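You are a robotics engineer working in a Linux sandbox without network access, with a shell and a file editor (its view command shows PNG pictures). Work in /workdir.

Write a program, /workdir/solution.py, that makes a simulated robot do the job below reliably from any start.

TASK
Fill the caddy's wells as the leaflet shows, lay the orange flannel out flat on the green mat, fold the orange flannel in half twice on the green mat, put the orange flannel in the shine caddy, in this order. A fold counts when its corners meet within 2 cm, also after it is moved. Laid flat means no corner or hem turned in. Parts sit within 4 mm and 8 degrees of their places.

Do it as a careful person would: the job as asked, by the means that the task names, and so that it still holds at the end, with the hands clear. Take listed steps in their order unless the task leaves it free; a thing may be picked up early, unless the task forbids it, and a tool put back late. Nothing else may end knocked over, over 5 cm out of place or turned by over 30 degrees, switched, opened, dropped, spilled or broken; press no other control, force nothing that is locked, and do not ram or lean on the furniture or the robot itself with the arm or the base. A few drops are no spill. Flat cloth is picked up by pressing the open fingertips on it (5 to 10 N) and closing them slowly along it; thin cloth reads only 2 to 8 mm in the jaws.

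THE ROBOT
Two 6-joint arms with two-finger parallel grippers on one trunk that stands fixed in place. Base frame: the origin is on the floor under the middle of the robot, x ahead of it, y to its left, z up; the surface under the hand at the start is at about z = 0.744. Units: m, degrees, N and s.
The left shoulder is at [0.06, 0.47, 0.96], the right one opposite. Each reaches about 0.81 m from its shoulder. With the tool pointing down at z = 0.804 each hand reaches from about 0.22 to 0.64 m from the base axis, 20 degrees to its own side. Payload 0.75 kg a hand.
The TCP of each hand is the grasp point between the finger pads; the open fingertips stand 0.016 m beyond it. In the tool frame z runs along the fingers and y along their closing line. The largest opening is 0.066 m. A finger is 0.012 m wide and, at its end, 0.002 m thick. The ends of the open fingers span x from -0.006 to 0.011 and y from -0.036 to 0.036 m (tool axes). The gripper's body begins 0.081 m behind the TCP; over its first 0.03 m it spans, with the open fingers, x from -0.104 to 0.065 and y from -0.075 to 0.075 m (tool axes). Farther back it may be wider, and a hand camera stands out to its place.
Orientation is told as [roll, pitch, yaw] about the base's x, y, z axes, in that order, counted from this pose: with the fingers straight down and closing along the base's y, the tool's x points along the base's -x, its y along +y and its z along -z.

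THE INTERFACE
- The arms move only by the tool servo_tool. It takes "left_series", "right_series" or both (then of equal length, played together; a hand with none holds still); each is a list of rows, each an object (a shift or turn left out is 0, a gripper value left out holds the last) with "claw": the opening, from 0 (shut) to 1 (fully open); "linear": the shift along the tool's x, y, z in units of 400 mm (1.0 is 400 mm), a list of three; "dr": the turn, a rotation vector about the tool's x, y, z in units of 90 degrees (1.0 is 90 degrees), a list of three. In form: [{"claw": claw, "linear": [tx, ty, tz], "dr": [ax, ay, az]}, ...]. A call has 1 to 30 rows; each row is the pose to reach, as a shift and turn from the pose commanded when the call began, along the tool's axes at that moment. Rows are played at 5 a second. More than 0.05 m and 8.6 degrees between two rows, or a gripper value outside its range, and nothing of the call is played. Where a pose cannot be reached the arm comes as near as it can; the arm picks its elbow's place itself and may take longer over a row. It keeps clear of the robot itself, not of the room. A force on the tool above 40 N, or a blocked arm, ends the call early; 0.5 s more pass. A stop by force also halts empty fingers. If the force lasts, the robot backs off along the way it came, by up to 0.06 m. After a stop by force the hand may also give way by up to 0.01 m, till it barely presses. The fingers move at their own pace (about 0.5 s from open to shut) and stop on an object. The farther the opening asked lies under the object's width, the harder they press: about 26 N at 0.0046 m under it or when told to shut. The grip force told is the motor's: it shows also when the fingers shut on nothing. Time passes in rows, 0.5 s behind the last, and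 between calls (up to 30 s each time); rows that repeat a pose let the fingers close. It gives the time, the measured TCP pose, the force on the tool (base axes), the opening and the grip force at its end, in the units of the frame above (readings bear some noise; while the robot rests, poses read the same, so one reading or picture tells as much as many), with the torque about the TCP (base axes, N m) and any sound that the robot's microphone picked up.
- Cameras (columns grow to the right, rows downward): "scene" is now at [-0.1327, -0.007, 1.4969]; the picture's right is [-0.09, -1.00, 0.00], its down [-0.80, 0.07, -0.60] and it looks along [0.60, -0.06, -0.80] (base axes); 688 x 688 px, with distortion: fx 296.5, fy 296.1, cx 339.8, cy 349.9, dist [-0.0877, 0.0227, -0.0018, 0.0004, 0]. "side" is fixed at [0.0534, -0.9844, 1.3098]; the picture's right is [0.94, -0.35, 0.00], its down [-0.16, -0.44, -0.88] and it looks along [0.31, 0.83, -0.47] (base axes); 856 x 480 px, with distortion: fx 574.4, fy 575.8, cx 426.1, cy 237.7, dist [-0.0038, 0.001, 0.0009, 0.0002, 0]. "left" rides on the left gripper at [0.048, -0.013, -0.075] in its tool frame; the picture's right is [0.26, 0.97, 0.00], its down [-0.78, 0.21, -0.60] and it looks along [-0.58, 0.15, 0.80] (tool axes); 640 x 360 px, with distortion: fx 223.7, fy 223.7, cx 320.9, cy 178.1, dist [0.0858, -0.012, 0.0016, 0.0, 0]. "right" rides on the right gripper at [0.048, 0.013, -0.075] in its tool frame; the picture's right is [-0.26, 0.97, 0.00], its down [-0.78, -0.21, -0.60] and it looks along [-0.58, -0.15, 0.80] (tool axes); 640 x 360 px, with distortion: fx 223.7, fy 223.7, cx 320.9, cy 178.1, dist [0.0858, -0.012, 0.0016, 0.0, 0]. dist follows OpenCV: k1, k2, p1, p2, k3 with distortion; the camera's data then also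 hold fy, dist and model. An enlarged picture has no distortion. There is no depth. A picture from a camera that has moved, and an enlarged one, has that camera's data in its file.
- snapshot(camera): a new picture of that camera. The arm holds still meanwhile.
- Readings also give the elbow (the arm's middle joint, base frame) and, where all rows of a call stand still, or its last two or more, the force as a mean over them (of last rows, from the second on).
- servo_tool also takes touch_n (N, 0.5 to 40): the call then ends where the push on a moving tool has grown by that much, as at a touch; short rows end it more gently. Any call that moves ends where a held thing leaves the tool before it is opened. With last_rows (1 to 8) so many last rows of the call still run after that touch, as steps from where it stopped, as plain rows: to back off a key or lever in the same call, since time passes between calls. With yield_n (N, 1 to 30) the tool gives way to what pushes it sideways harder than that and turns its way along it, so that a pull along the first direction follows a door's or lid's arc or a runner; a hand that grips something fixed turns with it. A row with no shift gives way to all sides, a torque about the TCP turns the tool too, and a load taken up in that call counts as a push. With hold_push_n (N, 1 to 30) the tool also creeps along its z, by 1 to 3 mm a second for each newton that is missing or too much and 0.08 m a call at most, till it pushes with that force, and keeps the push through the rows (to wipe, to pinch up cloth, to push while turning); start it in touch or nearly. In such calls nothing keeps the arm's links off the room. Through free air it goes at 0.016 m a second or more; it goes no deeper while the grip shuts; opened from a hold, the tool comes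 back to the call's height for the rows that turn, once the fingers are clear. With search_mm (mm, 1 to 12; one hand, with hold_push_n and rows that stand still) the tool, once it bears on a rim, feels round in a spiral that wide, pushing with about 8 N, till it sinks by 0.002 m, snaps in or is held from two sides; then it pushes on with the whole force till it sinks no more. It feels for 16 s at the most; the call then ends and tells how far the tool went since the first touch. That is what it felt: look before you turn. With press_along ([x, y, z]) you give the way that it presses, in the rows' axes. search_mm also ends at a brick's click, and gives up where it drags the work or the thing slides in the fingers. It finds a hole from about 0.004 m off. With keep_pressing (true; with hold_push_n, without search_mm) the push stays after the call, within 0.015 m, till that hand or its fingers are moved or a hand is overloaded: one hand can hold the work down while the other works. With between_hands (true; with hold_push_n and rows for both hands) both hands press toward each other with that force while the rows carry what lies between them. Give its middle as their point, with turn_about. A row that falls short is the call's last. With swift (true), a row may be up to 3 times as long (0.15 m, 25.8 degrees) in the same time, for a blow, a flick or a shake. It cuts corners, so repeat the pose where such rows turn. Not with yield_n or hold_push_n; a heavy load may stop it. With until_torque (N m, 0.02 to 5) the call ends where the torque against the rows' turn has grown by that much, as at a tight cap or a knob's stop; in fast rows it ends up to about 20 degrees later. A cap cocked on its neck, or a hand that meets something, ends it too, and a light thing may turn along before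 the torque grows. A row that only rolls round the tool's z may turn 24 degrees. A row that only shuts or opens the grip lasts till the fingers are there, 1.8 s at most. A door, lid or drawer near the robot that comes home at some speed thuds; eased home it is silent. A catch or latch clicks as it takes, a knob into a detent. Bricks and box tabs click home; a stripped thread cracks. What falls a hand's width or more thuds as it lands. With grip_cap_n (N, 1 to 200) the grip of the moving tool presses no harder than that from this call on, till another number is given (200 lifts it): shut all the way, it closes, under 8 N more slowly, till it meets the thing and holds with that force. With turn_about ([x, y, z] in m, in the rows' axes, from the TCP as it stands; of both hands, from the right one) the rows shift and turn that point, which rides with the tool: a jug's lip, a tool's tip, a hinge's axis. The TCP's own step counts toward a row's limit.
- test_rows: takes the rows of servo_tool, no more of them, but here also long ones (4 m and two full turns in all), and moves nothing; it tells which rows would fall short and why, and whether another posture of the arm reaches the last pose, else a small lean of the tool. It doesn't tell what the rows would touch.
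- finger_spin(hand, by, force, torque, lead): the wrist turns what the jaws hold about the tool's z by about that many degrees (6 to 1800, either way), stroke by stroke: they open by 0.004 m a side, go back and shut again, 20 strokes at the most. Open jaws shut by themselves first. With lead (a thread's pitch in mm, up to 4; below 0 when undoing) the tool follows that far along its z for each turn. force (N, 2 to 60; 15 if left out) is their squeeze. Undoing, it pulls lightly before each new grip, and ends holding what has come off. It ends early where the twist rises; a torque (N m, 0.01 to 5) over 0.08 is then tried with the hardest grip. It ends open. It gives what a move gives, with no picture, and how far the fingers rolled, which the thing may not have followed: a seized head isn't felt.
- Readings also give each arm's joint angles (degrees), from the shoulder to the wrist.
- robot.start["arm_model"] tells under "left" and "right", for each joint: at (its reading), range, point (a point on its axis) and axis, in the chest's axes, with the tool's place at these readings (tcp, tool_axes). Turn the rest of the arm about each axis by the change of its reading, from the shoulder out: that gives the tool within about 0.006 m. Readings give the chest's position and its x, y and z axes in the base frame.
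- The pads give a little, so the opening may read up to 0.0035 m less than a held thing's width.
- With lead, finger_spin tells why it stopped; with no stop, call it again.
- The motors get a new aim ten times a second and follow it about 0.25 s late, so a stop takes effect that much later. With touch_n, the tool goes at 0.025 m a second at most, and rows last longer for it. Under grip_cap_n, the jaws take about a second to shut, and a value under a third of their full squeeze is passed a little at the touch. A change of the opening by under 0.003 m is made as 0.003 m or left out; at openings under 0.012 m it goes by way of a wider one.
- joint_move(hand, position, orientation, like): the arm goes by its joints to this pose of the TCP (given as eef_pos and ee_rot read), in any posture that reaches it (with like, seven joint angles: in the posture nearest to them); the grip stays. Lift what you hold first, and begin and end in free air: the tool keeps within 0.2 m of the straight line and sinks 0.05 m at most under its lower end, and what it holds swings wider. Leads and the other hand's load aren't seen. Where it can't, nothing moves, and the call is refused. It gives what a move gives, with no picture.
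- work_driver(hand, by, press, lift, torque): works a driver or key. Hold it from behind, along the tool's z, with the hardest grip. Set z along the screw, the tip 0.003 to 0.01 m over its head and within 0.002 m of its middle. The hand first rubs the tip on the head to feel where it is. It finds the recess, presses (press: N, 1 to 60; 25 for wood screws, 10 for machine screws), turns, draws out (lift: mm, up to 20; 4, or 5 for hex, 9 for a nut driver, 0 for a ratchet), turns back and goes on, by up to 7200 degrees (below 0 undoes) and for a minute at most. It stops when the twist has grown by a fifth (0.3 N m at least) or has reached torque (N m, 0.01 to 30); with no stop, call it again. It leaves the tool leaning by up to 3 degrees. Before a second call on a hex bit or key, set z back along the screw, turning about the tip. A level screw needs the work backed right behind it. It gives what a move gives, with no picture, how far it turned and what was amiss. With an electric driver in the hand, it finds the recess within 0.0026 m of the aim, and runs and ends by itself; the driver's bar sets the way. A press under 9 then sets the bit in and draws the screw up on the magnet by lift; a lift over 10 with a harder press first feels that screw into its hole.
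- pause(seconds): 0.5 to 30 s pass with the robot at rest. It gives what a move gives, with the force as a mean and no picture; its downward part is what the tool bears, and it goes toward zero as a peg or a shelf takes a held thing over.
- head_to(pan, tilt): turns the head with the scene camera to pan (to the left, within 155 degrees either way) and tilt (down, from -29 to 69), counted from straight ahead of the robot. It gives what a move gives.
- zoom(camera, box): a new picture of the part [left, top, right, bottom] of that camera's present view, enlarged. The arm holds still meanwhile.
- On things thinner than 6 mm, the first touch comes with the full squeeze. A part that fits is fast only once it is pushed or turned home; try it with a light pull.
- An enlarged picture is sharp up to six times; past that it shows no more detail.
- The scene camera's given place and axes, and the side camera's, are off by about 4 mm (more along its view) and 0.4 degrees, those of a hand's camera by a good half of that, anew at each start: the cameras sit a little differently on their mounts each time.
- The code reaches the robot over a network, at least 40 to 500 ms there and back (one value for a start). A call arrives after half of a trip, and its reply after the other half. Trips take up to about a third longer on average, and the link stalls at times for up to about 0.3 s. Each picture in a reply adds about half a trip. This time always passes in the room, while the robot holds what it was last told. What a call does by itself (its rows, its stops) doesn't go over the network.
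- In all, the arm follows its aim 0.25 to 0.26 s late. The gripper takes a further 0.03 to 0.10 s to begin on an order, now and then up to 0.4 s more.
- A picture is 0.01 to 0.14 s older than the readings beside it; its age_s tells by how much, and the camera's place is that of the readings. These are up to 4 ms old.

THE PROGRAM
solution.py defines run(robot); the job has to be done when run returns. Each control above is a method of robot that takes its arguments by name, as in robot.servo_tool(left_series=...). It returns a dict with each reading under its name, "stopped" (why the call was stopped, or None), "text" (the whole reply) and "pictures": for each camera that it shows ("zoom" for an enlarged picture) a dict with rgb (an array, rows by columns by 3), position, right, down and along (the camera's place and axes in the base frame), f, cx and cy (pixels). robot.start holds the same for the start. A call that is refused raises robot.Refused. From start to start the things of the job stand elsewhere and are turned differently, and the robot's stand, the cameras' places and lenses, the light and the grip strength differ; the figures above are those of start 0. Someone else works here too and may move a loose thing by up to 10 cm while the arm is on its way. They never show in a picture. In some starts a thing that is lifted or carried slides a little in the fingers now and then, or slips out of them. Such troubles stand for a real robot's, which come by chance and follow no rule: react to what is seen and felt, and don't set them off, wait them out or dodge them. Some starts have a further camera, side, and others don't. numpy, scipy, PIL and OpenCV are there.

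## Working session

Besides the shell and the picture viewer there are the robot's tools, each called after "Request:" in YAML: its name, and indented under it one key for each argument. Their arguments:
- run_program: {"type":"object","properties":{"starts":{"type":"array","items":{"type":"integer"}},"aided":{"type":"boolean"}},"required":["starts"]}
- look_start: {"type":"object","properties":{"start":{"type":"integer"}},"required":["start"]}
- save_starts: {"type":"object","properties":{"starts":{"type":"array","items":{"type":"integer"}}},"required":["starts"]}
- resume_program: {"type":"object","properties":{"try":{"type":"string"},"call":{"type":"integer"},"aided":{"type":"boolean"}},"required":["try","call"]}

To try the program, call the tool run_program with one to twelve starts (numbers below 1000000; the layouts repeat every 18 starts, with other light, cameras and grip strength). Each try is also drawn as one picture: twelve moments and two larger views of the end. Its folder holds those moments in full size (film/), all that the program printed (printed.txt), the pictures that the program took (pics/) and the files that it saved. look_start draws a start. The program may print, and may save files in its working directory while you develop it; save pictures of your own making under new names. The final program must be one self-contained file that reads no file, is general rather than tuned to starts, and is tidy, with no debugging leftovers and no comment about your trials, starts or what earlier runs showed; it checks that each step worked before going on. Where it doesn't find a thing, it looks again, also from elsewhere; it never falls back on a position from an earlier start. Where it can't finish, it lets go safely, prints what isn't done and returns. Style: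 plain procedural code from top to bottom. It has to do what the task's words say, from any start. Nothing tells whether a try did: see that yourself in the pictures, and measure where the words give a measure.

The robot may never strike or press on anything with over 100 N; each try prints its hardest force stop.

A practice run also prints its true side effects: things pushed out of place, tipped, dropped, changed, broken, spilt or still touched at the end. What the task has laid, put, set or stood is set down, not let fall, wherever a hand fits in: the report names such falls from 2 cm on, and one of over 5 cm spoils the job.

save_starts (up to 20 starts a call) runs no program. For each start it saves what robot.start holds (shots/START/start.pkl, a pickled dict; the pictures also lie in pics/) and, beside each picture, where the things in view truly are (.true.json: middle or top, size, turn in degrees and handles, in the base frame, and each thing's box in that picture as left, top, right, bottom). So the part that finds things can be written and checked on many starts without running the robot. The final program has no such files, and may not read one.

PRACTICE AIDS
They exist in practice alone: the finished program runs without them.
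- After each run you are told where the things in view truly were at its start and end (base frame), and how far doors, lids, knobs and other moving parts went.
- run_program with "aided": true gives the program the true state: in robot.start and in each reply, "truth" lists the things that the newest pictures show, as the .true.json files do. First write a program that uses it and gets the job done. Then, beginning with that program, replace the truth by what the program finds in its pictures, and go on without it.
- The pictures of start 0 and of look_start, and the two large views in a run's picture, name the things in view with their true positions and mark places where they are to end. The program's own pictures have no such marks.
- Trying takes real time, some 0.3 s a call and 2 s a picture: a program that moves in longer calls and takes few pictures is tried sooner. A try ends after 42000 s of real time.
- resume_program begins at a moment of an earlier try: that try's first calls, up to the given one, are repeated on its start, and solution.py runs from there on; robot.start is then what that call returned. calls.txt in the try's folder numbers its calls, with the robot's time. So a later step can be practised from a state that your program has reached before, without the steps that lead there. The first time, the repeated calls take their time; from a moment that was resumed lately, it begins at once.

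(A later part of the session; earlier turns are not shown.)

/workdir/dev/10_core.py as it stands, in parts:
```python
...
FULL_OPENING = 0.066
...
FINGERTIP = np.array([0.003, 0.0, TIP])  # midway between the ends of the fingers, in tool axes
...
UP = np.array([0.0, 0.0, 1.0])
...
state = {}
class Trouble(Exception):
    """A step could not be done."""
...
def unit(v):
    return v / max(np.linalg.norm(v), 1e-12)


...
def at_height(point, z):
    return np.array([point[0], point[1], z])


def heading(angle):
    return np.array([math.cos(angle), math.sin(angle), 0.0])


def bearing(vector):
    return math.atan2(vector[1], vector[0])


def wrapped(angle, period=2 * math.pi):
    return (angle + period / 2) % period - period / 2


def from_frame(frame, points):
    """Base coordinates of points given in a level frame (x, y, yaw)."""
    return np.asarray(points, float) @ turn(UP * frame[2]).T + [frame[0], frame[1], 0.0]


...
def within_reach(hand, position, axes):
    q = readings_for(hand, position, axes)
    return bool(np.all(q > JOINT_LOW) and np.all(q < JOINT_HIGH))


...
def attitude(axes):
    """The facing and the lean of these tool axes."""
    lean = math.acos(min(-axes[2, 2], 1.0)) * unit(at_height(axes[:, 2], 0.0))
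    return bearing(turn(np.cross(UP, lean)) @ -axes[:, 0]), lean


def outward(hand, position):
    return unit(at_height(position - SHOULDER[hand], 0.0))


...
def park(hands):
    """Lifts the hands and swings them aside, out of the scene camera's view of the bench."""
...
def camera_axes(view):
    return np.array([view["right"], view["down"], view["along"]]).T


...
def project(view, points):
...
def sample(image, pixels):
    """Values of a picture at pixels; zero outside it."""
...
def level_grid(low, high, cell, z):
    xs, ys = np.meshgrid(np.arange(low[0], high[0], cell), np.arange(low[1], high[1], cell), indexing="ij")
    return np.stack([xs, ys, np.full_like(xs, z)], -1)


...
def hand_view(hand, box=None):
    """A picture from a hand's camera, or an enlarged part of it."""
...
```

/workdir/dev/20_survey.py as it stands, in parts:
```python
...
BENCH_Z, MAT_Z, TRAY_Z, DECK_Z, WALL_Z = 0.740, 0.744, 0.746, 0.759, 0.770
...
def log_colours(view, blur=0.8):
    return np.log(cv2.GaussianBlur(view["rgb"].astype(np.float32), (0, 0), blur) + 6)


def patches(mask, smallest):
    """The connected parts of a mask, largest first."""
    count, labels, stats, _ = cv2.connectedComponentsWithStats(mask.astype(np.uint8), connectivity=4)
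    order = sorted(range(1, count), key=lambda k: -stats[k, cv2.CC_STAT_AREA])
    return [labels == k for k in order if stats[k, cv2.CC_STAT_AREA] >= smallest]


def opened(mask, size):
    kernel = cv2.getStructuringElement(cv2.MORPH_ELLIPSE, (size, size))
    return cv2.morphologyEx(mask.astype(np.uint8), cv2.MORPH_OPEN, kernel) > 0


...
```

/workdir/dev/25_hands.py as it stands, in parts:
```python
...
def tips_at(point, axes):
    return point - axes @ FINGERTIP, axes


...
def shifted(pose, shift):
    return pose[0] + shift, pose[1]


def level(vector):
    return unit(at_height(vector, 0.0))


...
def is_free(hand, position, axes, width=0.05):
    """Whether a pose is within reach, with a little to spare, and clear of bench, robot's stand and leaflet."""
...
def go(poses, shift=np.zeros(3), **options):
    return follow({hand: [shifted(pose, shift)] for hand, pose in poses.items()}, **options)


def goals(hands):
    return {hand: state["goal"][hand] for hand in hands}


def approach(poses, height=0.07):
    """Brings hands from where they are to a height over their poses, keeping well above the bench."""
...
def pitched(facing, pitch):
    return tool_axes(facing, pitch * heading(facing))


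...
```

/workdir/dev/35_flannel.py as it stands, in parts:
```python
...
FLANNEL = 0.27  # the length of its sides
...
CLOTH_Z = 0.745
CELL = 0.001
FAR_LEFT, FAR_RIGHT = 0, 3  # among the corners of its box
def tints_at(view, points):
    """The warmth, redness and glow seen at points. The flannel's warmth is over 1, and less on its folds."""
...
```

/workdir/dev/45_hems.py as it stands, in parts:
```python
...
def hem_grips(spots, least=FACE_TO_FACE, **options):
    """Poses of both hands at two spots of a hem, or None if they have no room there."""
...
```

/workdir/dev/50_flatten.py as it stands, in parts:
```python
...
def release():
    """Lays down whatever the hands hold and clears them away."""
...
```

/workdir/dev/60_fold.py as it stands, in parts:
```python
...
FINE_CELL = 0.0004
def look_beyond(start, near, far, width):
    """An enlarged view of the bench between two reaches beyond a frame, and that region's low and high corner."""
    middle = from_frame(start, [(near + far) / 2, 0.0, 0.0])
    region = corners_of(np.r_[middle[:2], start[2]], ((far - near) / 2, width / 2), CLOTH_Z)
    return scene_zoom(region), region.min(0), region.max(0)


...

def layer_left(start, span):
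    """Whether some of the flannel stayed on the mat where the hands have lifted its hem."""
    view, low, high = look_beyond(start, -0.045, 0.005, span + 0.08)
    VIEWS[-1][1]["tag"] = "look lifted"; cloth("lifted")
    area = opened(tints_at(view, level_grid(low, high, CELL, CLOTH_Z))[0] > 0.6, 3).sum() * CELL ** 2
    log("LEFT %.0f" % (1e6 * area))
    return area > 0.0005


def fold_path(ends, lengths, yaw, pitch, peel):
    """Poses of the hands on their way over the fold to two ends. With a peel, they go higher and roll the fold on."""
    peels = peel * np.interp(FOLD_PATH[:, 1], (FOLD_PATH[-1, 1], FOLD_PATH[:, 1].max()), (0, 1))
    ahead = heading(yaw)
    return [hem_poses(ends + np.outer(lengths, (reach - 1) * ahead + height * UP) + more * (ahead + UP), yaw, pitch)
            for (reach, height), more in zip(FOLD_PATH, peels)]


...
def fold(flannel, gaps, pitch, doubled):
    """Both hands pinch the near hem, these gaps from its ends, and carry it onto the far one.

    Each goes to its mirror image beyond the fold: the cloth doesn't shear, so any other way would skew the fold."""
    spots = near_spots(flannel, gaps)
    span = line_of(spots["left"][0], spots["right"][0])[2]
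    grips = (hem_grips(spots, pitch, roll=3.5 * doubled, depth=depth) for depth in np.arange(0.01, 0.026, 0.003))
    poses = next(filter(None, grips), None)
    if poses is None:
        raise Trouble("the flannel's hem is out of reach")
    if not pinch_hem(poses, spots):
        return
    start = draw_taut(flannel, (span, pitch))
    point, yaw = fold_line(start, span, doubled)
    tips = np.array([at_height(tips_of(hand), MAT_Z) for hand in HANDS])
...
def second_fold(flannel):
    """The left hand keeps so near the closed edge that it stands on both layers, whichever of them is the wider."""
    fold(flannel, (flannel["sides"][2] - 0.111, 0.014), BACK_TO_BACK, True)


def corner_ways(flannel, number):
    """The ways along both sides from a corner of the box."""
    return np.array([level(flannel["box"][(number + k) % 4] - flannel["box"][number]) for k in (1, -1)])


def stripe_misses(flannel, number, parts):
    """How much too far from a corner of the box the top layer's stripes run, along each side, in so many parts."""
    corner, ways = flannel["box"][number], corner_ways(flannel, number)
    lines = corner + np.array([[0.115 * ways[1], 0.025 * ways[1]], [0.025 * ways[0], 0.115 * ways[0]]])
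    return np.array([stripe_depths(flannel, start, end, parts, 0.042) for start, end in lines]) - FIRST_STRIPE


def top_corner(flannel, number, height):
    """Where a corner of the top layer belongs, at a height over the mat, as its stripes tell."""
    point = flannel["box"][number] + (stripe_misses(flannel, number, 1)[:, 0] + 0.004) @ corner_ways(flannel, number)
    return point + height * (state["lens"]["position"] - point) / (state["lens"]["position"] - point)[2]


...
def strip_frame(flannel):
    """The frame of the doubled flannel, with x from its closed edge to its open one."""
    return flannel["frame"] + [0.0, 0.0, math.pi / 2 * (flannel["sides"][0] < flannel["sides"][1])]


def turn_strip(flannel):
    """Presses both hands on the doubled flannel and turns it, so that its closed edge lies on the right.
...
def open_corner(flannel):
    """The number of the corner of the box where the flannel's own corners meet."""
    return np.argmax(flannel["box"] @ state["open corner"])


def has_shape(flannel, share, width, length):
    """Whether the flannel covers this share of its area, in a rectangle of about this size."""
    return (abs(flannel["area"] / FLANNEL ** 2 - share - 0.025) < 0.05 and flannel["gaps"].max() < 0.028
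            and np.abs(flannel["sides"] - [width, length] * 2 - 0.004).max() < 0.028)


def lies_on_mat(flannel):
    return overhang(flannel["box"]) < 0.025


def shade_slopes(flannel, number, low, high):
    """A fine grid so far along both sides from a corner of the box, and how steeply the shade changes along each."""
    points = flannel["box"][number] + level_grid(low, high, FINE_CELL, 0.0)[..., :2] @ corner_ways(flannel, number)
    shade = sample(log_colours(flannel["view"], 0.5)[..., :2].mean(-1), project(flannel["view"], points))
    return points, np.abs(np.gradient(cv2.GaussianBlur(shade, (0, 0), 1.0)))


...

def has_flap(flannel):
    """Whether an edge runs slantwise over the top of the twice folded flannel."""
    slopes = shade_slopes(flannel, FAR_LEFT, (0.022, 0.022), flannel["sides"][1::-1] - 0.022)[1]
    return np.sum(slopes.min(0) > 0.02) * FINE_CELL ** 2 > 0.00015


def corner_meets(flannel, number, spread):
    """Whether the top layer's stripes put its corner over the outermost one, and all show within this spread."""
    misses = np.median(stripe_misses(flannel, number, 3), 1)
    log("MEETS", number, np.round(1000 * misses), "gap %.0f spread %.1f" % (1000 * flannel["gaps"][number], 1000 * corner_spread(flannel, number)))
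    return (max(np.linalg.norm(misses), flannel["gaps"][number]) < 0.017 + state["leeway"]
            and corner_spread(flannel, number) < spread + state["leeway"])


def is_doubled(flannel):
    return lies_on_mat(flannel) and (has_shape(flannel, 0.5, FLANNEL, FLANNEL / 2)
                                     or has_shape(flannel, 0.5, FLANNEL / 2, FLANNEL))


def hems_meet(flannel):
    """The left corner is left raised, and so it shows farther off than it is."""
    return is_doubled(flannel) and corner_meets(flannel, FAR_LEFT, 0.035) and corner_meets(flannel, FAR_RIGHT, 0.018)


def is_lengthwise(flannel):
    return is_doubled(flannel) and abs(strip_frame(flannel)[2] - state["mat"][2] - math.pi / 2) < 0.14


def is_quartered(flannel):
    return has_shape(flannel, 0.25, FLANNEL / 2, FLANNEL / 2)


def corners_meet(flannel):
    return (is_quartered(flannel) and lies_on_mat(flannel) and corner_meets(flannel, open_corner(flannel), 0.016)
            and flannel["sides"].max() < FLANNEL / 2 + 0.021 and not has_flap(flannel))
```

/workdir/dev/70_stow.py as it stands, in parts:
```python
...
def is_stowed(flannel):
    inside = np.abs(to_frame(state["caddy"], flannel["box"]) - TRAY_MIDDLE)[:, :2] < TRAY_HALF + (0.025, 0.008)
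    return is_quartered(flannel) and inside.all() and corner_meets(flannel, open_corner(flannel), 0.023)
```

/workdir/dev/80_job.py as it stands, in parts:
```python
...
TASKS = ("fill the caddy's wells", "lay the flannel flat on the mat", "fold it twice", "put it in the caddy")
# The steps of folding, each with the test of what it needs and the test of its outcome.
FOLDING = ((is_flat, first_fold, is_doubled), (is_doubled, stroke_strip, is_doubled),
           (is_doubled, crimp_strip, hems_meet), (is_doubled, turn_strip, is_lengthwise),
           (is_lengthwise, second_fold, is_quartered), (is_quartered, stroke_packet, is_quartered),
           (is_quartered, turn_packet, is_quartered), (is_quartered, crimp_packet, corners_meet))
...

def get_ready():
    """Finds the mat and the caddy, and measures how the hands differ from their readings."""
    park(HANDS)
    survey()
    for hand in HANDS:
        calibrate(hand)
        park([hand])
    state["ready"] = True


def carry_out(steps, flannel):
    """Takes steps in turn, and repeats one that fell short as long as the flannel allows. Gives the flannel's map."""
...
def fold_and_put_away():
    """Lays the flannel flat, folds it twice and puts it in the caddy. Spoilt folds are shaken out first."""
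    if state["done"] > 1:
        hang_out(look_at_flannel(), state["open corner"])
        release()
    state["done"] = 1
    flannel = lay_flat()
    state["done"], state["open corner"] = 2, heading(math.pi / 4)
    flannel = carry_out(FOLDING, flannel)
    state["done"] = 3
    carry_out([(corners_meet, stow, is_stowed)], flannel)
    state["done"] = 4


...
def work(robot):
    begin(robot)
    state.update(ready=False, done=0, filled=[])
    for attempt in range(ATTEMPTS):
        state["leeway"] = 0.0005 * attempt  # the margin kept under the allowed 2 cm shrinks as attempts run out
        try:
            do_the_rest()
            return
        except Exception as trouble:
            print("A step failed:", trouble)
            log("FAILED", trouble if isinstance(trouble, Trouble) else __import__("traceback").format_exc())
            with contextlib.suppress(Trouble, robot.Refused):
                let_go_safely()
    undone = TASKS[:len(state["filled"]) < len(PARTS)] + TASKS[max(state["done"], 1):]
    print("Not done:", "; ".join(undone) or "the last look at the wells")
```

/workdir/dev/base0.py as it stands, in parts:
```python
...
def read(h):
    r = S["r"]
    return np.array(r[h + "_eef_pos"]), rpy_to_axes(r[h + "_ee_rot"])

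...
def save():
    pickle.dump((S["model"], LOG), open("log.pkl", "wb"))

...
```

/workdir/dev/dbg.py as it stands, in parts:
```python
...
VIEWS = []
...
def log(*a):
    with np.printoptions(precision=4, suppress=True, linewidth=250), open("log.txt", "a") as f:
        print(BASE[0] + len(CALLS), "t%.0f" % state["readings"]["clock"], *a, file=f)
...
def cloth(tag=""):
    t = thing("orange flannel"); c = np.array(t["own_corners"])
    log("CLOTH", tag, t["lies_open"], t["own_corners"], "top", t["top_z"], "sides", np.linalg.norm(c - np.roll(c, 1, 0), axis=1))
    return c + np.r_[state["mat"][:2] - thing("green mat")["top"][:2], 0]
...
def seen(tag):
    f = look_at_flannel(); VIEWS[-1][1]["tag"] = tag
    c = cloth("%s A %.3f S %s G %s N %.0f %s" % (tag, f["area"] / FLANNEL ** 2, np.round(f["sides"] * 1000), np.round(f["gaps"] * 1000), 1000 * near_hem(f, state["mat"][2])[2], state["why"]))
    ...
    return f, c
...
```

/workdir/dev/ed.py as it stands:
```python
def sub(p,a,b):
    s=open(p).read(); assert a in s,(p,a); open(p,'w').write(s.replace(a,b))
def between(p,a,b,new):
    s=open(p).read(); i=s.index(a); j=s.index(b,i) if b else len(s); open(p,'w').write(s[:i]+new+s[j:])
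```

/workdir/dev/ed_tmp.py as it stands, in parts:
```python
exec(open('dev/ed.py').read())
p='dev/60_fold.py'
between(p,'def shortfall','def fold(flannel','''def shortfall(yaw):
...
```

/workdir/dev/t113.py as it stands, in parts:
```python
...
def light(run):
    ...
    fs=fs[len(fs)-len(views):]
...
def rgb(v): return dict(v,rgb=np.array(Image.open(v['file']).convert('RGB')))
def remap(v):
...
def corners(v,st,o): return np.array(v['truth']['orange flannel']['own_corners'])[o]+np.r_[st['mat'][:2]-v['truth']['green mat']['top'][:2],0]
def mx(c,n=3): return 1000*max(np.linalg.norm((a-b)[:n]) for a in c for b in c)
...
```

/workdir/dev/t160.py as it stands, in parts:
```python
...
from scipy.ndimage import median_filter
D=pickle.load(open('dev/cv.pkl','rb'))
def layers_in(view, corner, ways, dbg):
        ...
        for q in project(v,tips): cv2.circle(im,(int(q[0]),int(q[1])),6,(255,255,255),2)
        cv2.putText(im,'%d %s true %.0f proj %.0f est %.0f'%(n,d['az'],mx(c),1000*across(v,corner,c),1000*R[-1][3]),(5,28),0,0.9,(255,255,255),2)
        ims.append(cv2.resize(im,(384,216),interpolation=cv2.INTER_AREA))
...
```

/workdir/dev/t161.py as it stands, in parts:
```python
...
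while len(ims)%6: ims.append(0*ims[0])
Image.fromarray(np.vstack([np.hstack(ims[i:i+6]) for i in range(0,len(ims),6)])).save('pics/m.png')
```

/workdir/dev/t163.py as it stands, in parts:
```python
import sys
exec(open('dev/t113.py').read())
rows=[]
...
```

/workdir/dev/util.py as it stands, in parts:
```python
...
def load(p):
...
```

```bash
cd /workdir && cat dev/build.sh; sed -n 1,22p dev/10_core.py; cat > dev/55_corners.py <<'EOF'


# ---------------------------------------------------------------- looking closely at corners

CLOSE_BOX = (240, 96, 400, 186)  # the part of a hand camera's picture between the open fingers
# Leans of the hand, the best first, for a view from above and for one that shows raised corners.
FROM_ABOVE, ASLANT = (-15, -5, 5, 15, 25), (15, 5, 25)


def corner_ways(flannel, number):
    """The ways along both sides from a corner of the box."""
    return np.array([level(flannel["box"][(number + k) % 4] - flannel["box"][number]) for k in (1, -1)])


def viewpoint(point, facing, leans):
    """A free pose of the right hand, facing about as asked, in which its camera sees a point between the fingers."""
    for aside, lean in itertools.product(np.radians([0, 15, -15, 30, -30, 60]), np.radians(leans)):
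        axes = pitched(facing + aside, lean)
        pose = tips_at(point - 0.062 * axes @ unit(FINGERTIP - state["mount"]["right"][0]), axes)
        if is_free("right", *pose, FULL_OPENING):
            return pose
    raise Trouble("the flannel's corner is out of the hand's sight")


def layers_in(view, corner, ways):
    """Where a close view shows the tip of the top layer, which is the innermost smooth patch, and the cloth's edges."""
    fine, coarse = (np.sqrt(cv2.GaussianBlur(np.float32(view["rgb"]), (0, 0), blur) + 20) for blur in (1.4, 3.5))
    sharpness = np.linalg.norm(np.gradient(fine - coarse, axis=(0, 1)), axis=(0, -1))
    rows, columns = np.indices(sharpness.shape)
    rays = np.stack([columns - view["cx"], rows - view["cy"], 0 * rows + view["f"]], -1) @ camera_axes(view).T
    points = view["position"] + rays * (corner - view["position"])[2] / rays[..., 2:]
    depths = (points - corner) @ ways.T
    inner = np.clip(depths.min(-1) + 0.005, 0, 0.035) ** 4 * (depths.max(-1) < 0.06)
    smooth = sharpness < 0.02 + 2 * np.median(sharpness)
    core = max(patches(opened(~opened(~smooth, 2), 25), 50), key=lambda patch: inner[patch].sum())
    near = cv2.distanceTransform(np.uint8(~core), cv2.DIST_L2, 3) < 7
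    top = patches(core | near & opened(smooth, 5), 50)[0]
    warmth = np.log(fine[..., 0] / fine[..., 2])
    warm = (warmth > 0.65 * np.percentile(warmth[top], 90)) & (depths.min(-1) > -0.02)
    joined = max(patches(cv2.dilate(np.uint8(top | warm), np.ones((15, 15))), 50), key=lambda patch: patch[top].sum())
    edges = top | joined & warm & (cv2.dilate(sharpness, np.ones((3, 3))) > 0.1)
    state["why"] = top, edges
    return points[top][depths[top].sum(1).argmin()], points[edges]


def outer_tips(view, edges, ways):
    """The tips that stand out of the outline at a corner, the outermost first."""
    reaches, lanes = -edges @ level(ways.sum(0)), np.round(edges @ level(ways[0] - ways[1]) / 0.0003)
    order = np.argsort(-reaches)
    outline = order[np.unique(lanes[order], return_index=True)[1]]
    profile = median_filter(reaches[outline], 3)
    peaks = outline[find_peaks(profile - gaussian_filter1d(profile, 4), 0.00035)[0]]
    middle = np.array(view["rgb"].shape[1::-1]) / 2
    in_view = np.all(np.abs(project(view, edges[peaks]) - middle) < middle - 8, 1)
    return edges[np.r_[order[0], peaks[in_view & (reaches[peaks] > reaches.max() - 0.022)]]]


def close_spread(flannel, number, facing, stands):
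    """How far apart the right hand's camera sees the layers' tips at a corner of the box, at worst of these stands."""
    corner, ways = at_height(flannel["box"][number], MAT_Z + 0.009), corner_ways(flannel, number)
    poses = [viewpoint(corner + 0.008 * ways.sum(0), facing, leans) for leans in stands]
    approach({"right": poses[0]})
    spread = 0.0
    for pose, leans in zip(poses, stands):
        go({"right": pose}, step=0.03, jaws=FULL_OPENING)
        view = hand_view("right", CLOSE_BOX)
        VIEWS[-1][1]["tag"] = "close"; cloth("close")
        top, edges = layers_in(view, corner, ways)
        tips = np.r_[[top], outer_tips(view, edges, ways)[:1 if leans is ASLANT else None]]
        apart_by = np.linalg.norm(np.cross(tips[:, None] - tips, unit(corner - view["position"])), axis=2)
        log("CLOSE %.1f" % (1000 * apart_by.max()))
        spread = max(spread, apart_by.max())
    go(goals(["right"]), 0.05 * UP, step=0.04)
    park(["right"])
    return spread
EOF
python3 - <<'EOF'
exec(open('dev/ed.py').read())
sub('dev/60_fold.py','''def corner_ways(flannel, number):
    """The ways along both sides from a corner of the box."""
    return np.array([level(flannel["box"][(number + k) % 4] - flannel["box"][number]) for k in (1, -1)])


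''','')
EOF
cat dev/load.py | head -20; sed -n '/^def park/,/^def /p' dev/10_core.py; sed -n '/^def release/,/^def /p' dev/*_cloth.py dev/50_flatten.py dev/35_flannel.py dev/30_parts.py | head -30
```

```text
#!/bin/bash
# build.sh exp.py -> dev build with logging; build.sh -> final
cd /workdir
if [ -n "$1" ]; then cat dev/[1-8][0-9]_*.py dev/dbg.py "$@" > solution.py; else cat dev/[1-9][0-9]_*.py > solution.py; fi
python3 -m py_compile solution.py && wc -l solution.py; date
python3 dev/names.py
"""Fills the shine caddy, lays the flannel flat, folds it twice and puts it in the caddy."""
import contextlib
import itertools
import math
import re

import cv2
import numpy as np
from scipy.ndimage import gaussian_filter1d, maximum_filter1d
from scipy.optimize import least_squares
from scipy.spatial.transform import Rotation

# ---------------------------------------------------------------- the robot

HANDS = ("left", "right")
SIDE = {"left": 1.0, "right": -1.0}
SHOULDER = {hand: np.array([0.06, 0.47 * SIDE[hand], 0.96]) for hand in HANDS}
UPPER_ARM, FOREARM, WRIST_TO_TCP = 0.3058, 0.300, 0.1997
TIP = 0.016  # the fingertips beyond the TCP
FULL_OPENING = 0.066
JOINT_LOW = np.radians([-170, -85, 14, -150, 12, -165])
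JOINT_HIGH = np.radians([170, 79.5, 160, 150, 120, 165])
import glob, pickle, json, os, sys
for _f in sorted(glob.glob('/workdir/dev/[1-8][0-9]_*.py')): exec(compile(open(_f).read(), _f, 'exec'))
from PIL import Image
np.set_printoptions(precision=4, suppress=True, linewidth=220)
def saveim(p, a): Image.fromarray(np.clip(a, 0, 255).astype(np.uint8)).save(p)
def load_run(run):
    """calls, views (with rgb, 'call', 'file'), state"""
    calls, views, st = pickle.load(open(run + '/log.pkl', 'rb'))
    fs = [f for f in sorted(glob.glob(run + '/pics/*.png'), key=lambda f: int(os.path.basename(f).split('_')[0])) if not os.path.basename(f).startswith('000')]
    out = []; fs = fs[len(fs) - len(views):]
    for (k, v), f in zip(views, fs):
        v = dict(v); v['rgb'] = np.array(Image.open(f).convert('RGB')); v['call'] = k; v['file'] = f; v.pop('colours', None); out.append(v)
    assert len(fs) == len(views), (len(fs), len(views))
    return calls, out, st
def truth_of(start):
    return {t['name']: t for t in json.load(open(f'/workdir/shots/{start % 18}/pics/000_scene.true.json'))['things']}
def num(run): return int(run.rstrip('/').split('start')[-1])
def tool_view(v):
    return placed(v, v['mount'][0], v['mount'][1])
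def replay_aims(calls):
def park(hands):
    """Lifts the hands and swings them aside, out of the scene camera's view of the bench."""
    paths = {}
    for hand in hands:
        position = state["goal"][hand][0]
        state["trim"][hand] = np.zeros(6)
        out = outward(hand, position)
        span = min((position - SHOULDER[hand]) @ out, 0.4)
        facing = math.radians(35) * SIDE[hand]
        rest = at_height(SHOULDER[hand] + 0.27 * heading(facing), 1.06)
        if np.linalg.norm(position - rest) > 0.08:
            paths[hand] = [(at_height(SHOULDER[hand] + span * out, 1.0), tool_axes(bearing(out))),
                           (rest, tool_axes(facing))]
    if paths:
        follow(paths, step=0.04, swing=True)
    for hand in sorted(state["astray"] & set(hands)):
        reset_aim(hand)


# ---------------------------------------------------------------- cameras

def camera_axes(view):
def release():
    """Lays down whatever the hands hold and clears them away."""
    held = [hand for hand in HANDS if 0.001 < opening(hand) < 0.015]
    if len(held) == 1 and held_point(held[0])[2] > MAT_Z + 0.06:
        park([other(held[0])])
        trail(held[0])
    if held:
        let_go(held)
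    park(HANDS)


def hang_out(flannel, way=np.zeros(3)):
```

```bash
cd /workdir && python3 - <<'EOF'
exec(open('dev/ed.py').read())
sub('dev/10_core.py',"from scipy.ndimage import gaussian_filter1d, maximum_filter1d\nfrom scipy.optimize import least_squares\n","from scipy.ndimage import gaussian_filter1d, maximum_filter1d, median_filter\nfrom scipy.optimize import least_squares\nfrom scipy.signal import find_peaks\n")
EOF
cat > dev/t164.py <<'EOF'
# production tip detector on run 124's hand views. t164.py stages azs
import sys
exec(open('dev/t113.py').read())
def drawn(v,corner,ways,aslant,text):
    tip,pts=layers_in(v,corner,ways); top,edges=state['why']; tips=np.r_[[tip],outer_tips(v,pts,ways)[:1 if aslant else None]]
    im=v['rgb'].copy(); im[edges&~top]=(255,0,255)
    cv2.drawContours(im,cv2.findContours(np.uint8(top),cv2.RETR_EXTERNAL,cv2.CHAIN_APPROX_NONE)[0],-1,(0,255,255),1)
    for q in project(v,tips): cv2.circle(im,(int(q[0]),int(q[1])),6,(255,255,255),2)
    cv2.putText(im,text+' est %.0f'%across(v,corner,tips),(5,28),0,0.9,(255,255,255),2)
    return cv2.resize(im,(384,216),interpolation=cv2.INTER_AREA)
def across(view, corner, tips): return 1000*np.linalg.norm(np.cross(tips[:, None] - tips, unit(corner - view['position'])), axis=2).max()
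def sheet(ims,n=6):
    while len(ims)%n: ims.append(0*ims[0])
    Image.fromarray(np.vstack([np.hstack(ims[i:i+n]) for i in range(0,len(ims),n)])).save('pics/m.png')
if sys.argv[0].endswith('t164.py'):
  ims=[]
  for d in pickle.load(open('dev/cv.pkl','rb')):
    if d['stage']+d['az'] not in sys.argv[1].split(',') or d['n'] in (56,59): continue
    corner=at_height(d['corner'],MAT_Z+.009); c=d['c'][[0,2,3]] if d['n'] in(48,54,55) else d['c']
    ims.append(drawn(rgb(d['v']),corner,d['ways'],d['az']!='top','%d %s true %.0f proj %.0f'%(d['n'],d['az'],mx(c),across(d['v'],corner,c))))
  sheet(ims)
EOF
python3 dev/t164.py turnedtop,stowedtop,stowed140
```

```text
(no output)
```

View /workdir/pics/m.png

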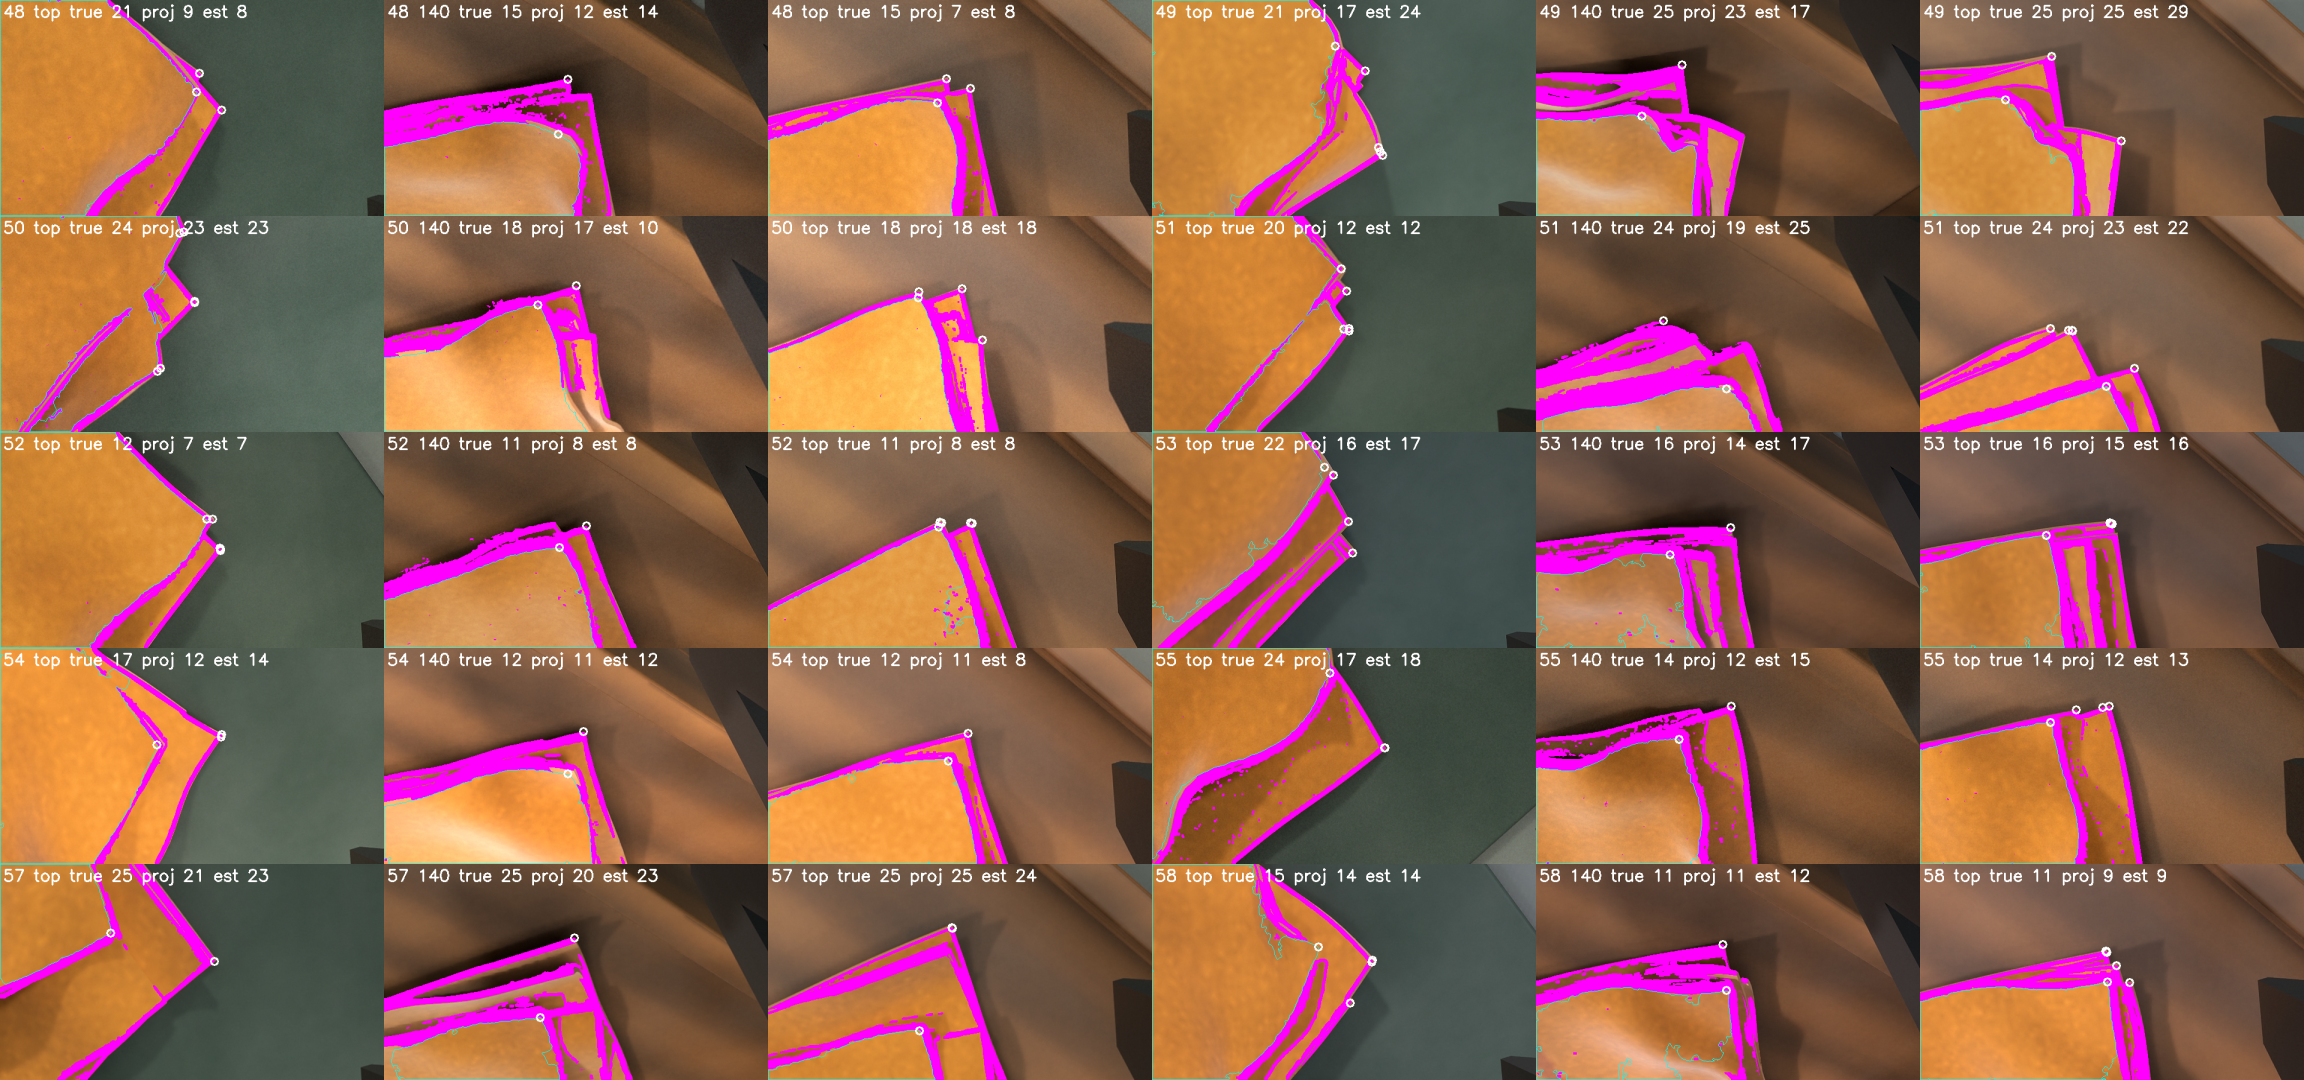

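```bash
cd /workdir && cp dev/60_fold.py dev/old_fold20.py && cp dev/80_job.py dev/old_job22.py && python3 - <<'EOF'
exec(open('dev/ed.py').read())
C='dev/55_corners.py'; F='dev/60_fold.py'; J='dev/80_job.py'; S='dev/70_stow.py'
sub(C,"(240, 96, 400, 186)","(256, 105, 384, 177)")
sub(C,"0.02 + 2 * np.median(sharpness)","0.03 + 1.7 * np.median(sharpness)")
sub(C,'''def viewpoint(point, facing, leans):
    """A free pose of the right hand, facing about as asked, in which its camera sees a point between the fingers."""''','''def viewpoint(hand, point, facing, leans):
    """A free pose, facing about as asked, in which the hand's camera sees a point between the open fingers."""''')
sub(C,'''state["mount"]["right"][0]), axes)
        if is_free("right", *pose''','''state["mount"][hand][0]), axes)
        if is_free(hand, *pose''')
s=open(C).read(); s=s[:s.index('def close_spread')]+'''def tips_spread(hand, flannel, number, facing, stands):
    """How far apart a hand's camera sees the layers' tips at a corner of the box, at most, from these stands."""
    corner, ways = at_height(flannel["box"][number], MAT_Z + 0.009), corner_ways(flannel, number)
    poses = [viewpoint(hand, corner + 0.008 * ways.sum(0), facing, leans) for leans in stands]
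    approach({hand: poses[0]})
    spreads = []
    for pose, leans in zip(poses, stands):
        go({hand: pose}, step=0.03, jaws=FULL_OPENING)
        view = hand_view(hand, CLOSE_BOX)
        VIEWS[-1][1]["tag"] = "close"; cloth("close")
        top, edges = layers_in(view, corner, ways)
        tips = np.r_[[top], outer_tips(view, edges, ways)[:1 if leans is ASLANT else None]]
        spreads.append(np.linalg.norm(np.cross(tips[:, None] - tips, unit(corner - view["position"])), axis=2).max())
        log("CLOSE %.1f" % (1000 * spreads[-1]))
    go(goals([hand]), 0.05 * UP, step=0.04)
    park([hand])
    return max(spreads)
'''
open(C,'w').write(s)
s=open(F).read()
a=s.index('def shade_slopes'); 
s=s[:a]+'''def has_flap(flannel):
    """Whether an edge runs slantwise over the top of the twice folded flannel."""
    grid = level_grid((0.022, 0.022), flannel["sides"][1::-1] - 0.022, FINE_CELL, 0.0)
    points = flannel["box"][FAR_LEFT] + grid[..., :2] @ corner_ways(flannel, FAR_LEFT)
    shade = sample(log_colours(flannel["view"], 0.5)[..., :2].mean(-1), project(flannel["view"], points))
    slopes = np.abs(np.gradient(cv2.GaussianBlur(shade, (0, 0), 1.0)))
    return np.sum(slopes.min(0) > 0.02) * FINE_CELL ** 2 > 0.00015


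def stripes_fit(flannel, number):
    """Whether the outline fills a corner of the box, and the top layer's stripes put its own corner there too."""
    misses = np.median(stripe_misses(flannel, number, 3), 1)
    log("STRIPES", number, np.round(1000 * misses), "gap %.0f" % (1000 * flannel["gaps"][number]))
    return max(np.linalg.norm(misses), flannel["gaps"][number]) < 0.018 + state["leeway"]


def is_doubled(flannel):
    return lies_on_mat(flannel) and (has_shape(flannel, 0.5, FLANNEL, FLANNEL / 2)
                                     or has_shape(flannel, 0.5, FLANNEL / 2, FLANNEL))


def is_lengthwise(flannel):
    return is_doubled(flannel) and abs(strip_frame(flannel)[2] - state["mat"][2] - math.pi / 2) < 0.14


def is_quartered(flannel):
    return has_shape(flannel, 0.25, FLANNEL / 2, FLANNEL / 2)


def is_packet(flannel):
    """Whether the twice folded flannel lies on the mat as a plain square."""
    return (is_quartered(flannel) and lies_on_mat(flannel) and flannel["sides"].max() < FLANNEL / 2 + 0.021
            and not has_flap(flannel))


def check_corner(hand, flannel, number, facing, stands, limit):
    """Makes sure that the layers meet within a limit at a corner of the box."""
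    if not stripes_fit(flannel, number):
        raise Trouble("the flannel's layers lie askew")
    spread = tips_spread(hand, flannel, number, facing, stands)
    if spread > limit + state["leeway"]:
        raise Trouble(f"the flannel's corners show {1000 * spread:.0f} mm apart")


def check_hems(flannel):
    """The right corner will be hidden inside, and if it is tucked under, it lies farther off than it shows."""
    for hand, number, limit in (("right", FAR_RIGHT, 0.0145), ("left", FAR_LEFT, 0.02)):
        check_corner(hand, flannel, number, bearing(outward(hand, flannel["box"][number])), [FROM_ABOVE], limit)


def check_packet(flannel):
    number = open_corner(flannel)
    facing = bearing(corner_ways(flannel, number).sum(0)) + 0.55
    check_corner("right", flannel, number, facing, [ASLANT, FROM_ABOVE], 0.018)
'''
open(F,'w').write(s)
between(F,'def layer_left','def fold_path','''def layer_left(start, span):
    """Whether some of the flannel stayed behind where the hands have lifted its hem."""
    view = look_beyond(start, 0.0, 0.05, span + 0.08)[0]
    VIEWS[-1][1]["tag"] = "look lifted"; cloth("lifted")
    glow = tints_at(view, from_frame(start, level_grid((0.0, -0.09), (0.05, 0.09), CELL, CLOTH_Z)))[2]
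    log("LEFT %.0f" % opened(glow > 0.6, 5).sum())
    return opened(glow > 0.6, 5).sum() * CELL ** 2 > 0.0008


''')
sub(F,"    grips = (hem_grips(spots, pitch, roll=3.5 * doubled, depth=depth) for depth in np.arange(0.01, 0.026, 0.003))",
 "    roll = (4.0 + state[\"repeats\"]) * doubled  # so the outer finger gets under the lower layer too\n    grips = (hem_grips(spots, pitch, roll=roll, depth=depth) for depth in np.arange(0.01, 0.026, 0.003))")
sub(F,'''whichever of them is the wider."""
''','''whichever of them is the wider."""
    if state["repeats"]:  # a pinch that missed a layer has drawn the flannel too near
        turn_strip(flannel)
        release()
        flannel = seen("look turn_strip")[0]
        if not is_lengthwise(flannel):
            return
''')
sub(S," and inside.all() and corner_meets(flannel, open_corner(flannel), 0.023)"," and inside.all()")
between(J,'# The steps of folding','def get_ready','''# Steps with the flannel, each between the test of what it needs and the test of its outcome.
FIRST_FOLD = ((is_flat, first_fold, is_doubled), (is_doubled, stroke_strip, is_doubled),
              (is_doubled, crimp_strip, is_doubled))
SECOND_FOLD = ((is_doubled, turn_strip, is_lengthwise), (is_lengthwise, second_fold, is_quartered),
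               (is_quartered, stroke_packet, is_quartered), (is_quartered, turn_packet, is_quartered),
               (is_quartered, crimp_packet, is_packet))
STOWING = ((is_packet, stow, is_stowed),)
ATTEMPTS = 13


''')
sub(J,'''    flannel = carry_out(FOLDING, flannel)
    state["done"] = 3
    carry_out([(corners_meet, stow, is_stowed)], flannel)
''','''    flannel = carry_out(FIRST_FOLD, flannel)
    check_hems(flannel)
    check_packet(carry_out(SECOND_FOLD, seen("look checked")[0]))
    state["done"] = 3
    check_packet(carry_out(STOWING, seen("look checked")[0]))
''')
sub(J,'''    flannel = carry_out(FIRST_FOLD, flannel)
    check_hems(flannel)
''','''    check_hems(carry_out(FIRST_FOLD, flannel))
''')
sub(J,'''        state["leeway"] = 0.0005 * attempt  # the margin kept under the allowed 2 cm shrinks as attempts run out''',
'''        # The margin that is kept under the allowed 2 cm shrinks as attempts run out.
        state["leeway"] = 0.002 * (attempt / (ATTEMPTS - 1)) ** 2''')
EOF
cat dev/ed.py; sed -n '/^def layer_left/,/^def shortfall/p' dev/60_fold.py | head -16; sed -n 3,22p dev/80_job.py; sed -n '/^def hang_out/,/^def /p' dev/50_flatten.py; sed -n '/^def look_at_flannel/,/^def /p' dev/35_flannel.py
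cat > dev/t165.py <<'EOF'
# reachability of the viewpoints on logged states
import sys, collections
exec(open('dev/t113.py').read())
T=collections.Counter()
def probe(name,hand,f,k,facing,leans):
    corner, ways = at_height(f["box"][k], MAT_Z + 0.009), corner_ways(f, k)
    try:
        p=viewpoint(hand,corner+.008*ways.sum(0),facing,leans); fa,le=attitude(p[1])
        T[name,round(math.degrees(wrapped(fa-facing))/5)*5,round(math.degrees(le@heading(fa))),within_reach(hand,*shifted(p,.07*UP))]+=1
    except Trouble: T[name,'none']+=1; print(run,name,corner)
for run in sys.argv[1:]:
    if not os.path.exists(run+'/log.pkl'): continue
    calls,views,st=light(run); state.update(st)
    for v in views:
        t=v.get('tag','')
        if t=='look crimp_strip':
            f=remap(v)
            for hand,k in (('right',FAR_RIGHT),('left',FAR_LEFT)): probe(hand,hand,f,k,bearing(outward(hand,f['box'][k])),FROM_ABOVE)
        if t in('look crimp_packet','look stow'):
            f=remap(v); state['open corner']=heading(math.pi/2 if 'stow' in t else .7*math.pi); k=open_corner(f)
            for n,l in (('above',FROM_ABOVE),('aslant',ASLANT)): probe(t[5:]+n,'right',f,k,bearing(corner_ways(f,k).sum(0))+.55,l)
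for k in sorted(T,key=str): print(k,T[k])
EOF
python3 dev/t165.py runs/119_* runs/121_* runs/124_*
```

```text
def sub(p,a,b):
    s=open(p).read(); assert a in s,(p,a); open(p,'w').write(s.replace(a,b))
def between(p,a,b,new):
    s=open(p).read(); i=s.index(a); j=s.index(b,i) if b else len(s); open(p,'w').write(s[:i]+new+s[j:])
def layer_left(start, span):
    """Whether some of the flannel stayed behind where the hands have lifted its hem."""
    view = look_beyond(start, 0.0, 0.05, span + 0.08)[0]
    VIEWS[-1][1]["tag"] = "look lifted"; cloth("lifted")
    glow = tints_at(view, from_frame(start, level_grid((0.0, -0.09), (0.05, 0.09), CELL, CLOTH_Z)))[2]
    log("LEFT %.0f" % opened(glow > 0.6, 5).sum())
    return opened(glow > 0.6, 5).sum() * CELL ** 2 > 0.0008


def fold_path(ends, lengths, yaw, pitch, peel):
    """Poses of the hands on their way over the fold to two ends. With a peel, they go higher and roll the fold on."""
    peels = peel * np.interp(FOLD_PATH[:, 1], (FOLD_PATH[-1, 1], FOLD_PATH[:, 1].max()), (0, 1))
    ahead = heading(yaw)
    return [hem_poses(ends + np.outer(lengths, (reach - 1) * ahead + height * UP) + more * (ahead + UP), yaw, pitch)
            for (reach, height), more in zip(FOLD_PATH, peels)]

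# ---------------------------------------------------------------- the job

TASKS = ("fill the caddy's wells", "lay the flannel flat on the mat", "fold it twice", "put it in the caddy")
# Steps with the flannel, each between the test of what it needs and the test of its outcome.
FIRST_FOLD = ((is_flat, first_fold, is_doubled), (is_doubled, stroke_strip, is_doubled),
              (is_doubled, crimp_strip, is_doubled))
SECOND_FOLD = ((is_doubled, turn_strip, is_lengthwise), (is_lengthwise, second_fold, is_quartered),
               (is_quartered, stroke_packet, is_quartered), (is_quartered, turn_packet, is_quartered),
               (is_quartered, crimp_packet, is_packet))
STOWING = ((is_packet, stow, is_stowed),)
ATTEMPTS = 13


def get_ready():
    """Finds the mat and the caddy, and measures how the hands differ from their readings."""
    park(HANDS)
    survey()
    for hand in HANDS:
        calibrate(hand)
        park([hand])
def hang_out(flannel, way=np.zeros(3)):
    """One hand lifts the flannel by its top layer, far from its middle and rather this way, and trails it out."""
    depths = cv2.distanceTransform(flannel["mask"].astype(np.uint8), cv2.DIST_L2, 3) * CELL
    points = flannel["grid"][::6, ::6][depths[::6, ::6] > 0.02]
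    for point in points[np.argsort(-np.linalg.norm(points - flannel["middle"] + 0.1 * way, axis=1))]:
        hand, in_caddy = "left" if point[1] > 0 else "right", to_frame(state["caddy"], point)
        if np.all(np.abs(in_caddy - TRAY_MIDDLE)[:2] < 0.07) or np.any(np.abs(in_caddy[:2]) > CADDY_HALF + 0.03):
            pose = pressing(hand, point, bearing(outward(hand, point)))
            if pose is not None:
                log("HANG OUT", hand, point)
                approach({hand: pose})
                if pinch({hand: pose}, {hand: np.zeros(3)}, 0.034, 5.0):
                    trail(hand)
                return
    raise Trouble("the flannel is out of reach")


def draw(hem):
def look_at_flannel():
    """Finds the flannel in a wide view and maps it from an enlarged one. The hands must be out of the way."""
    for view in scene_views():
        state["bench"] = bench_seen(view)
        rough = map_flannel(view, BENCH_LOW, BENCH_HIGH, 0.003)
        if rough is not None:
            points = rough["grid"][rough["mask"]]
            low, high = points.min(0) - 0.025, points.max(0) + 0.025
            flannel = map_flannel(scene_zoom(corners_of(np.r_[(low + high)[:2] / 2, 0], (high - low) / 2, CLOTH_Z)),
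                                  low, high)
            if flannel is not None:
                return describe(flannel)
    raise Trouble("the flannel was not found")
('crimp_packetabove', 0, -15, True) 48
('crimp_packetabove', 0, -5, False) 1
('crimp_packetabove', 0, -5, True) 1
('crimp_packetabove', 0, 15, True) 1
('crimp_packetabove', 0, 5, True) 2
('crimp_packetabove', 15, 15, True) 5
('crimp_packetabove', 15, 5, True) 6
('crimp_packetabove', 30, 15, True) 2
('crimp_packetaslant', 0, 15, True) 53
('crimp_packetaslant', 15, 15, True) 11
('crimp_packetaslant', 30, 15, True) 2
('left', 0, -15, True) 2
('left', 0, -5, True) 20
('left', 0, 15, True) 20
('left', 0, 25, True) 1
('left', 0, 5, True) 12
('right', 0, -15, True) 22
('right', 0, -5, True) 20
('right', 0, 5, True) 13
('stowabove', 0, -15, True) 36
('stowaslant', 0, 15, True) 36
```

```bash
cd /workdir && python3 - <<'EOF'
exec(open('dev/ed.py').read())
sub('dev/55_corners.py',"for aside, lean in itertools.product(np.radians([0, 15, -15, 30, -30, 60]), np.radians(leans)):","for lean, aside in itertools.product(np.radians(leans), np.radians([0, 15, -15, 30, -30, 45, -45, 60])):")
EOF
python3 dev/t165.py runs/119_* runs/121_* runs/124_* | tr '\n' ' '; sed "s/d\['az'\]!='top'/False/; s/t164/t166/" dev/t164.py > dev/t166.py; python3 dev/t166.py crimped240,stowed140,stowed50
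```

```text
('crimp_packetabove', -15, -15, True) 1 ('crimp_packetabove', -30, -15, False) 1 ('crimp_packetabove', -30, -15, True) 9 ('crimp_packetabove', -45, -15, True) 7 ('crimp_packetabove', 0, -15, True) 48 ('crimp_packetaslant', 0, 15, True) 53 ('crimp_packetaslant', 15, 15, True) 11 ('crimp_packetaslant', 30, 15, True) 2 ('left', -15, -15, True) 2 ('left', -30, -15, True) 1 ('left', -30, -5, True) 1 ('left', -45, -15, True) 2 ('left', -45, -5, False) 1 ('left', 0, -15, True) 2 ('left', 0, -5, True) 13 ('left', 0, 15, True) 20 ('left', 0, 25, True) 1 ('left', 0, 5, True) 10 ('left', 45, -15, True) 1 ('left', 60, -15, False) 1 ('right', 0, -15, True) 22 ('right', 0, -5, True) 8 ('right', 0, 5, True) 9 ('right', 15, -15, True) 3 ('right', 15, -5, True) 1 ('right', 30, -15, True) 6 ('right', 30, -5, False) 1 ('right', 30, -5, True) 1 ('right', 45, -15, True) 1 ('right', 60, -15, True) 3 ('stowabove', 0, -15, True) 36 ('stowaslant', 0, 15, True) 36 
```

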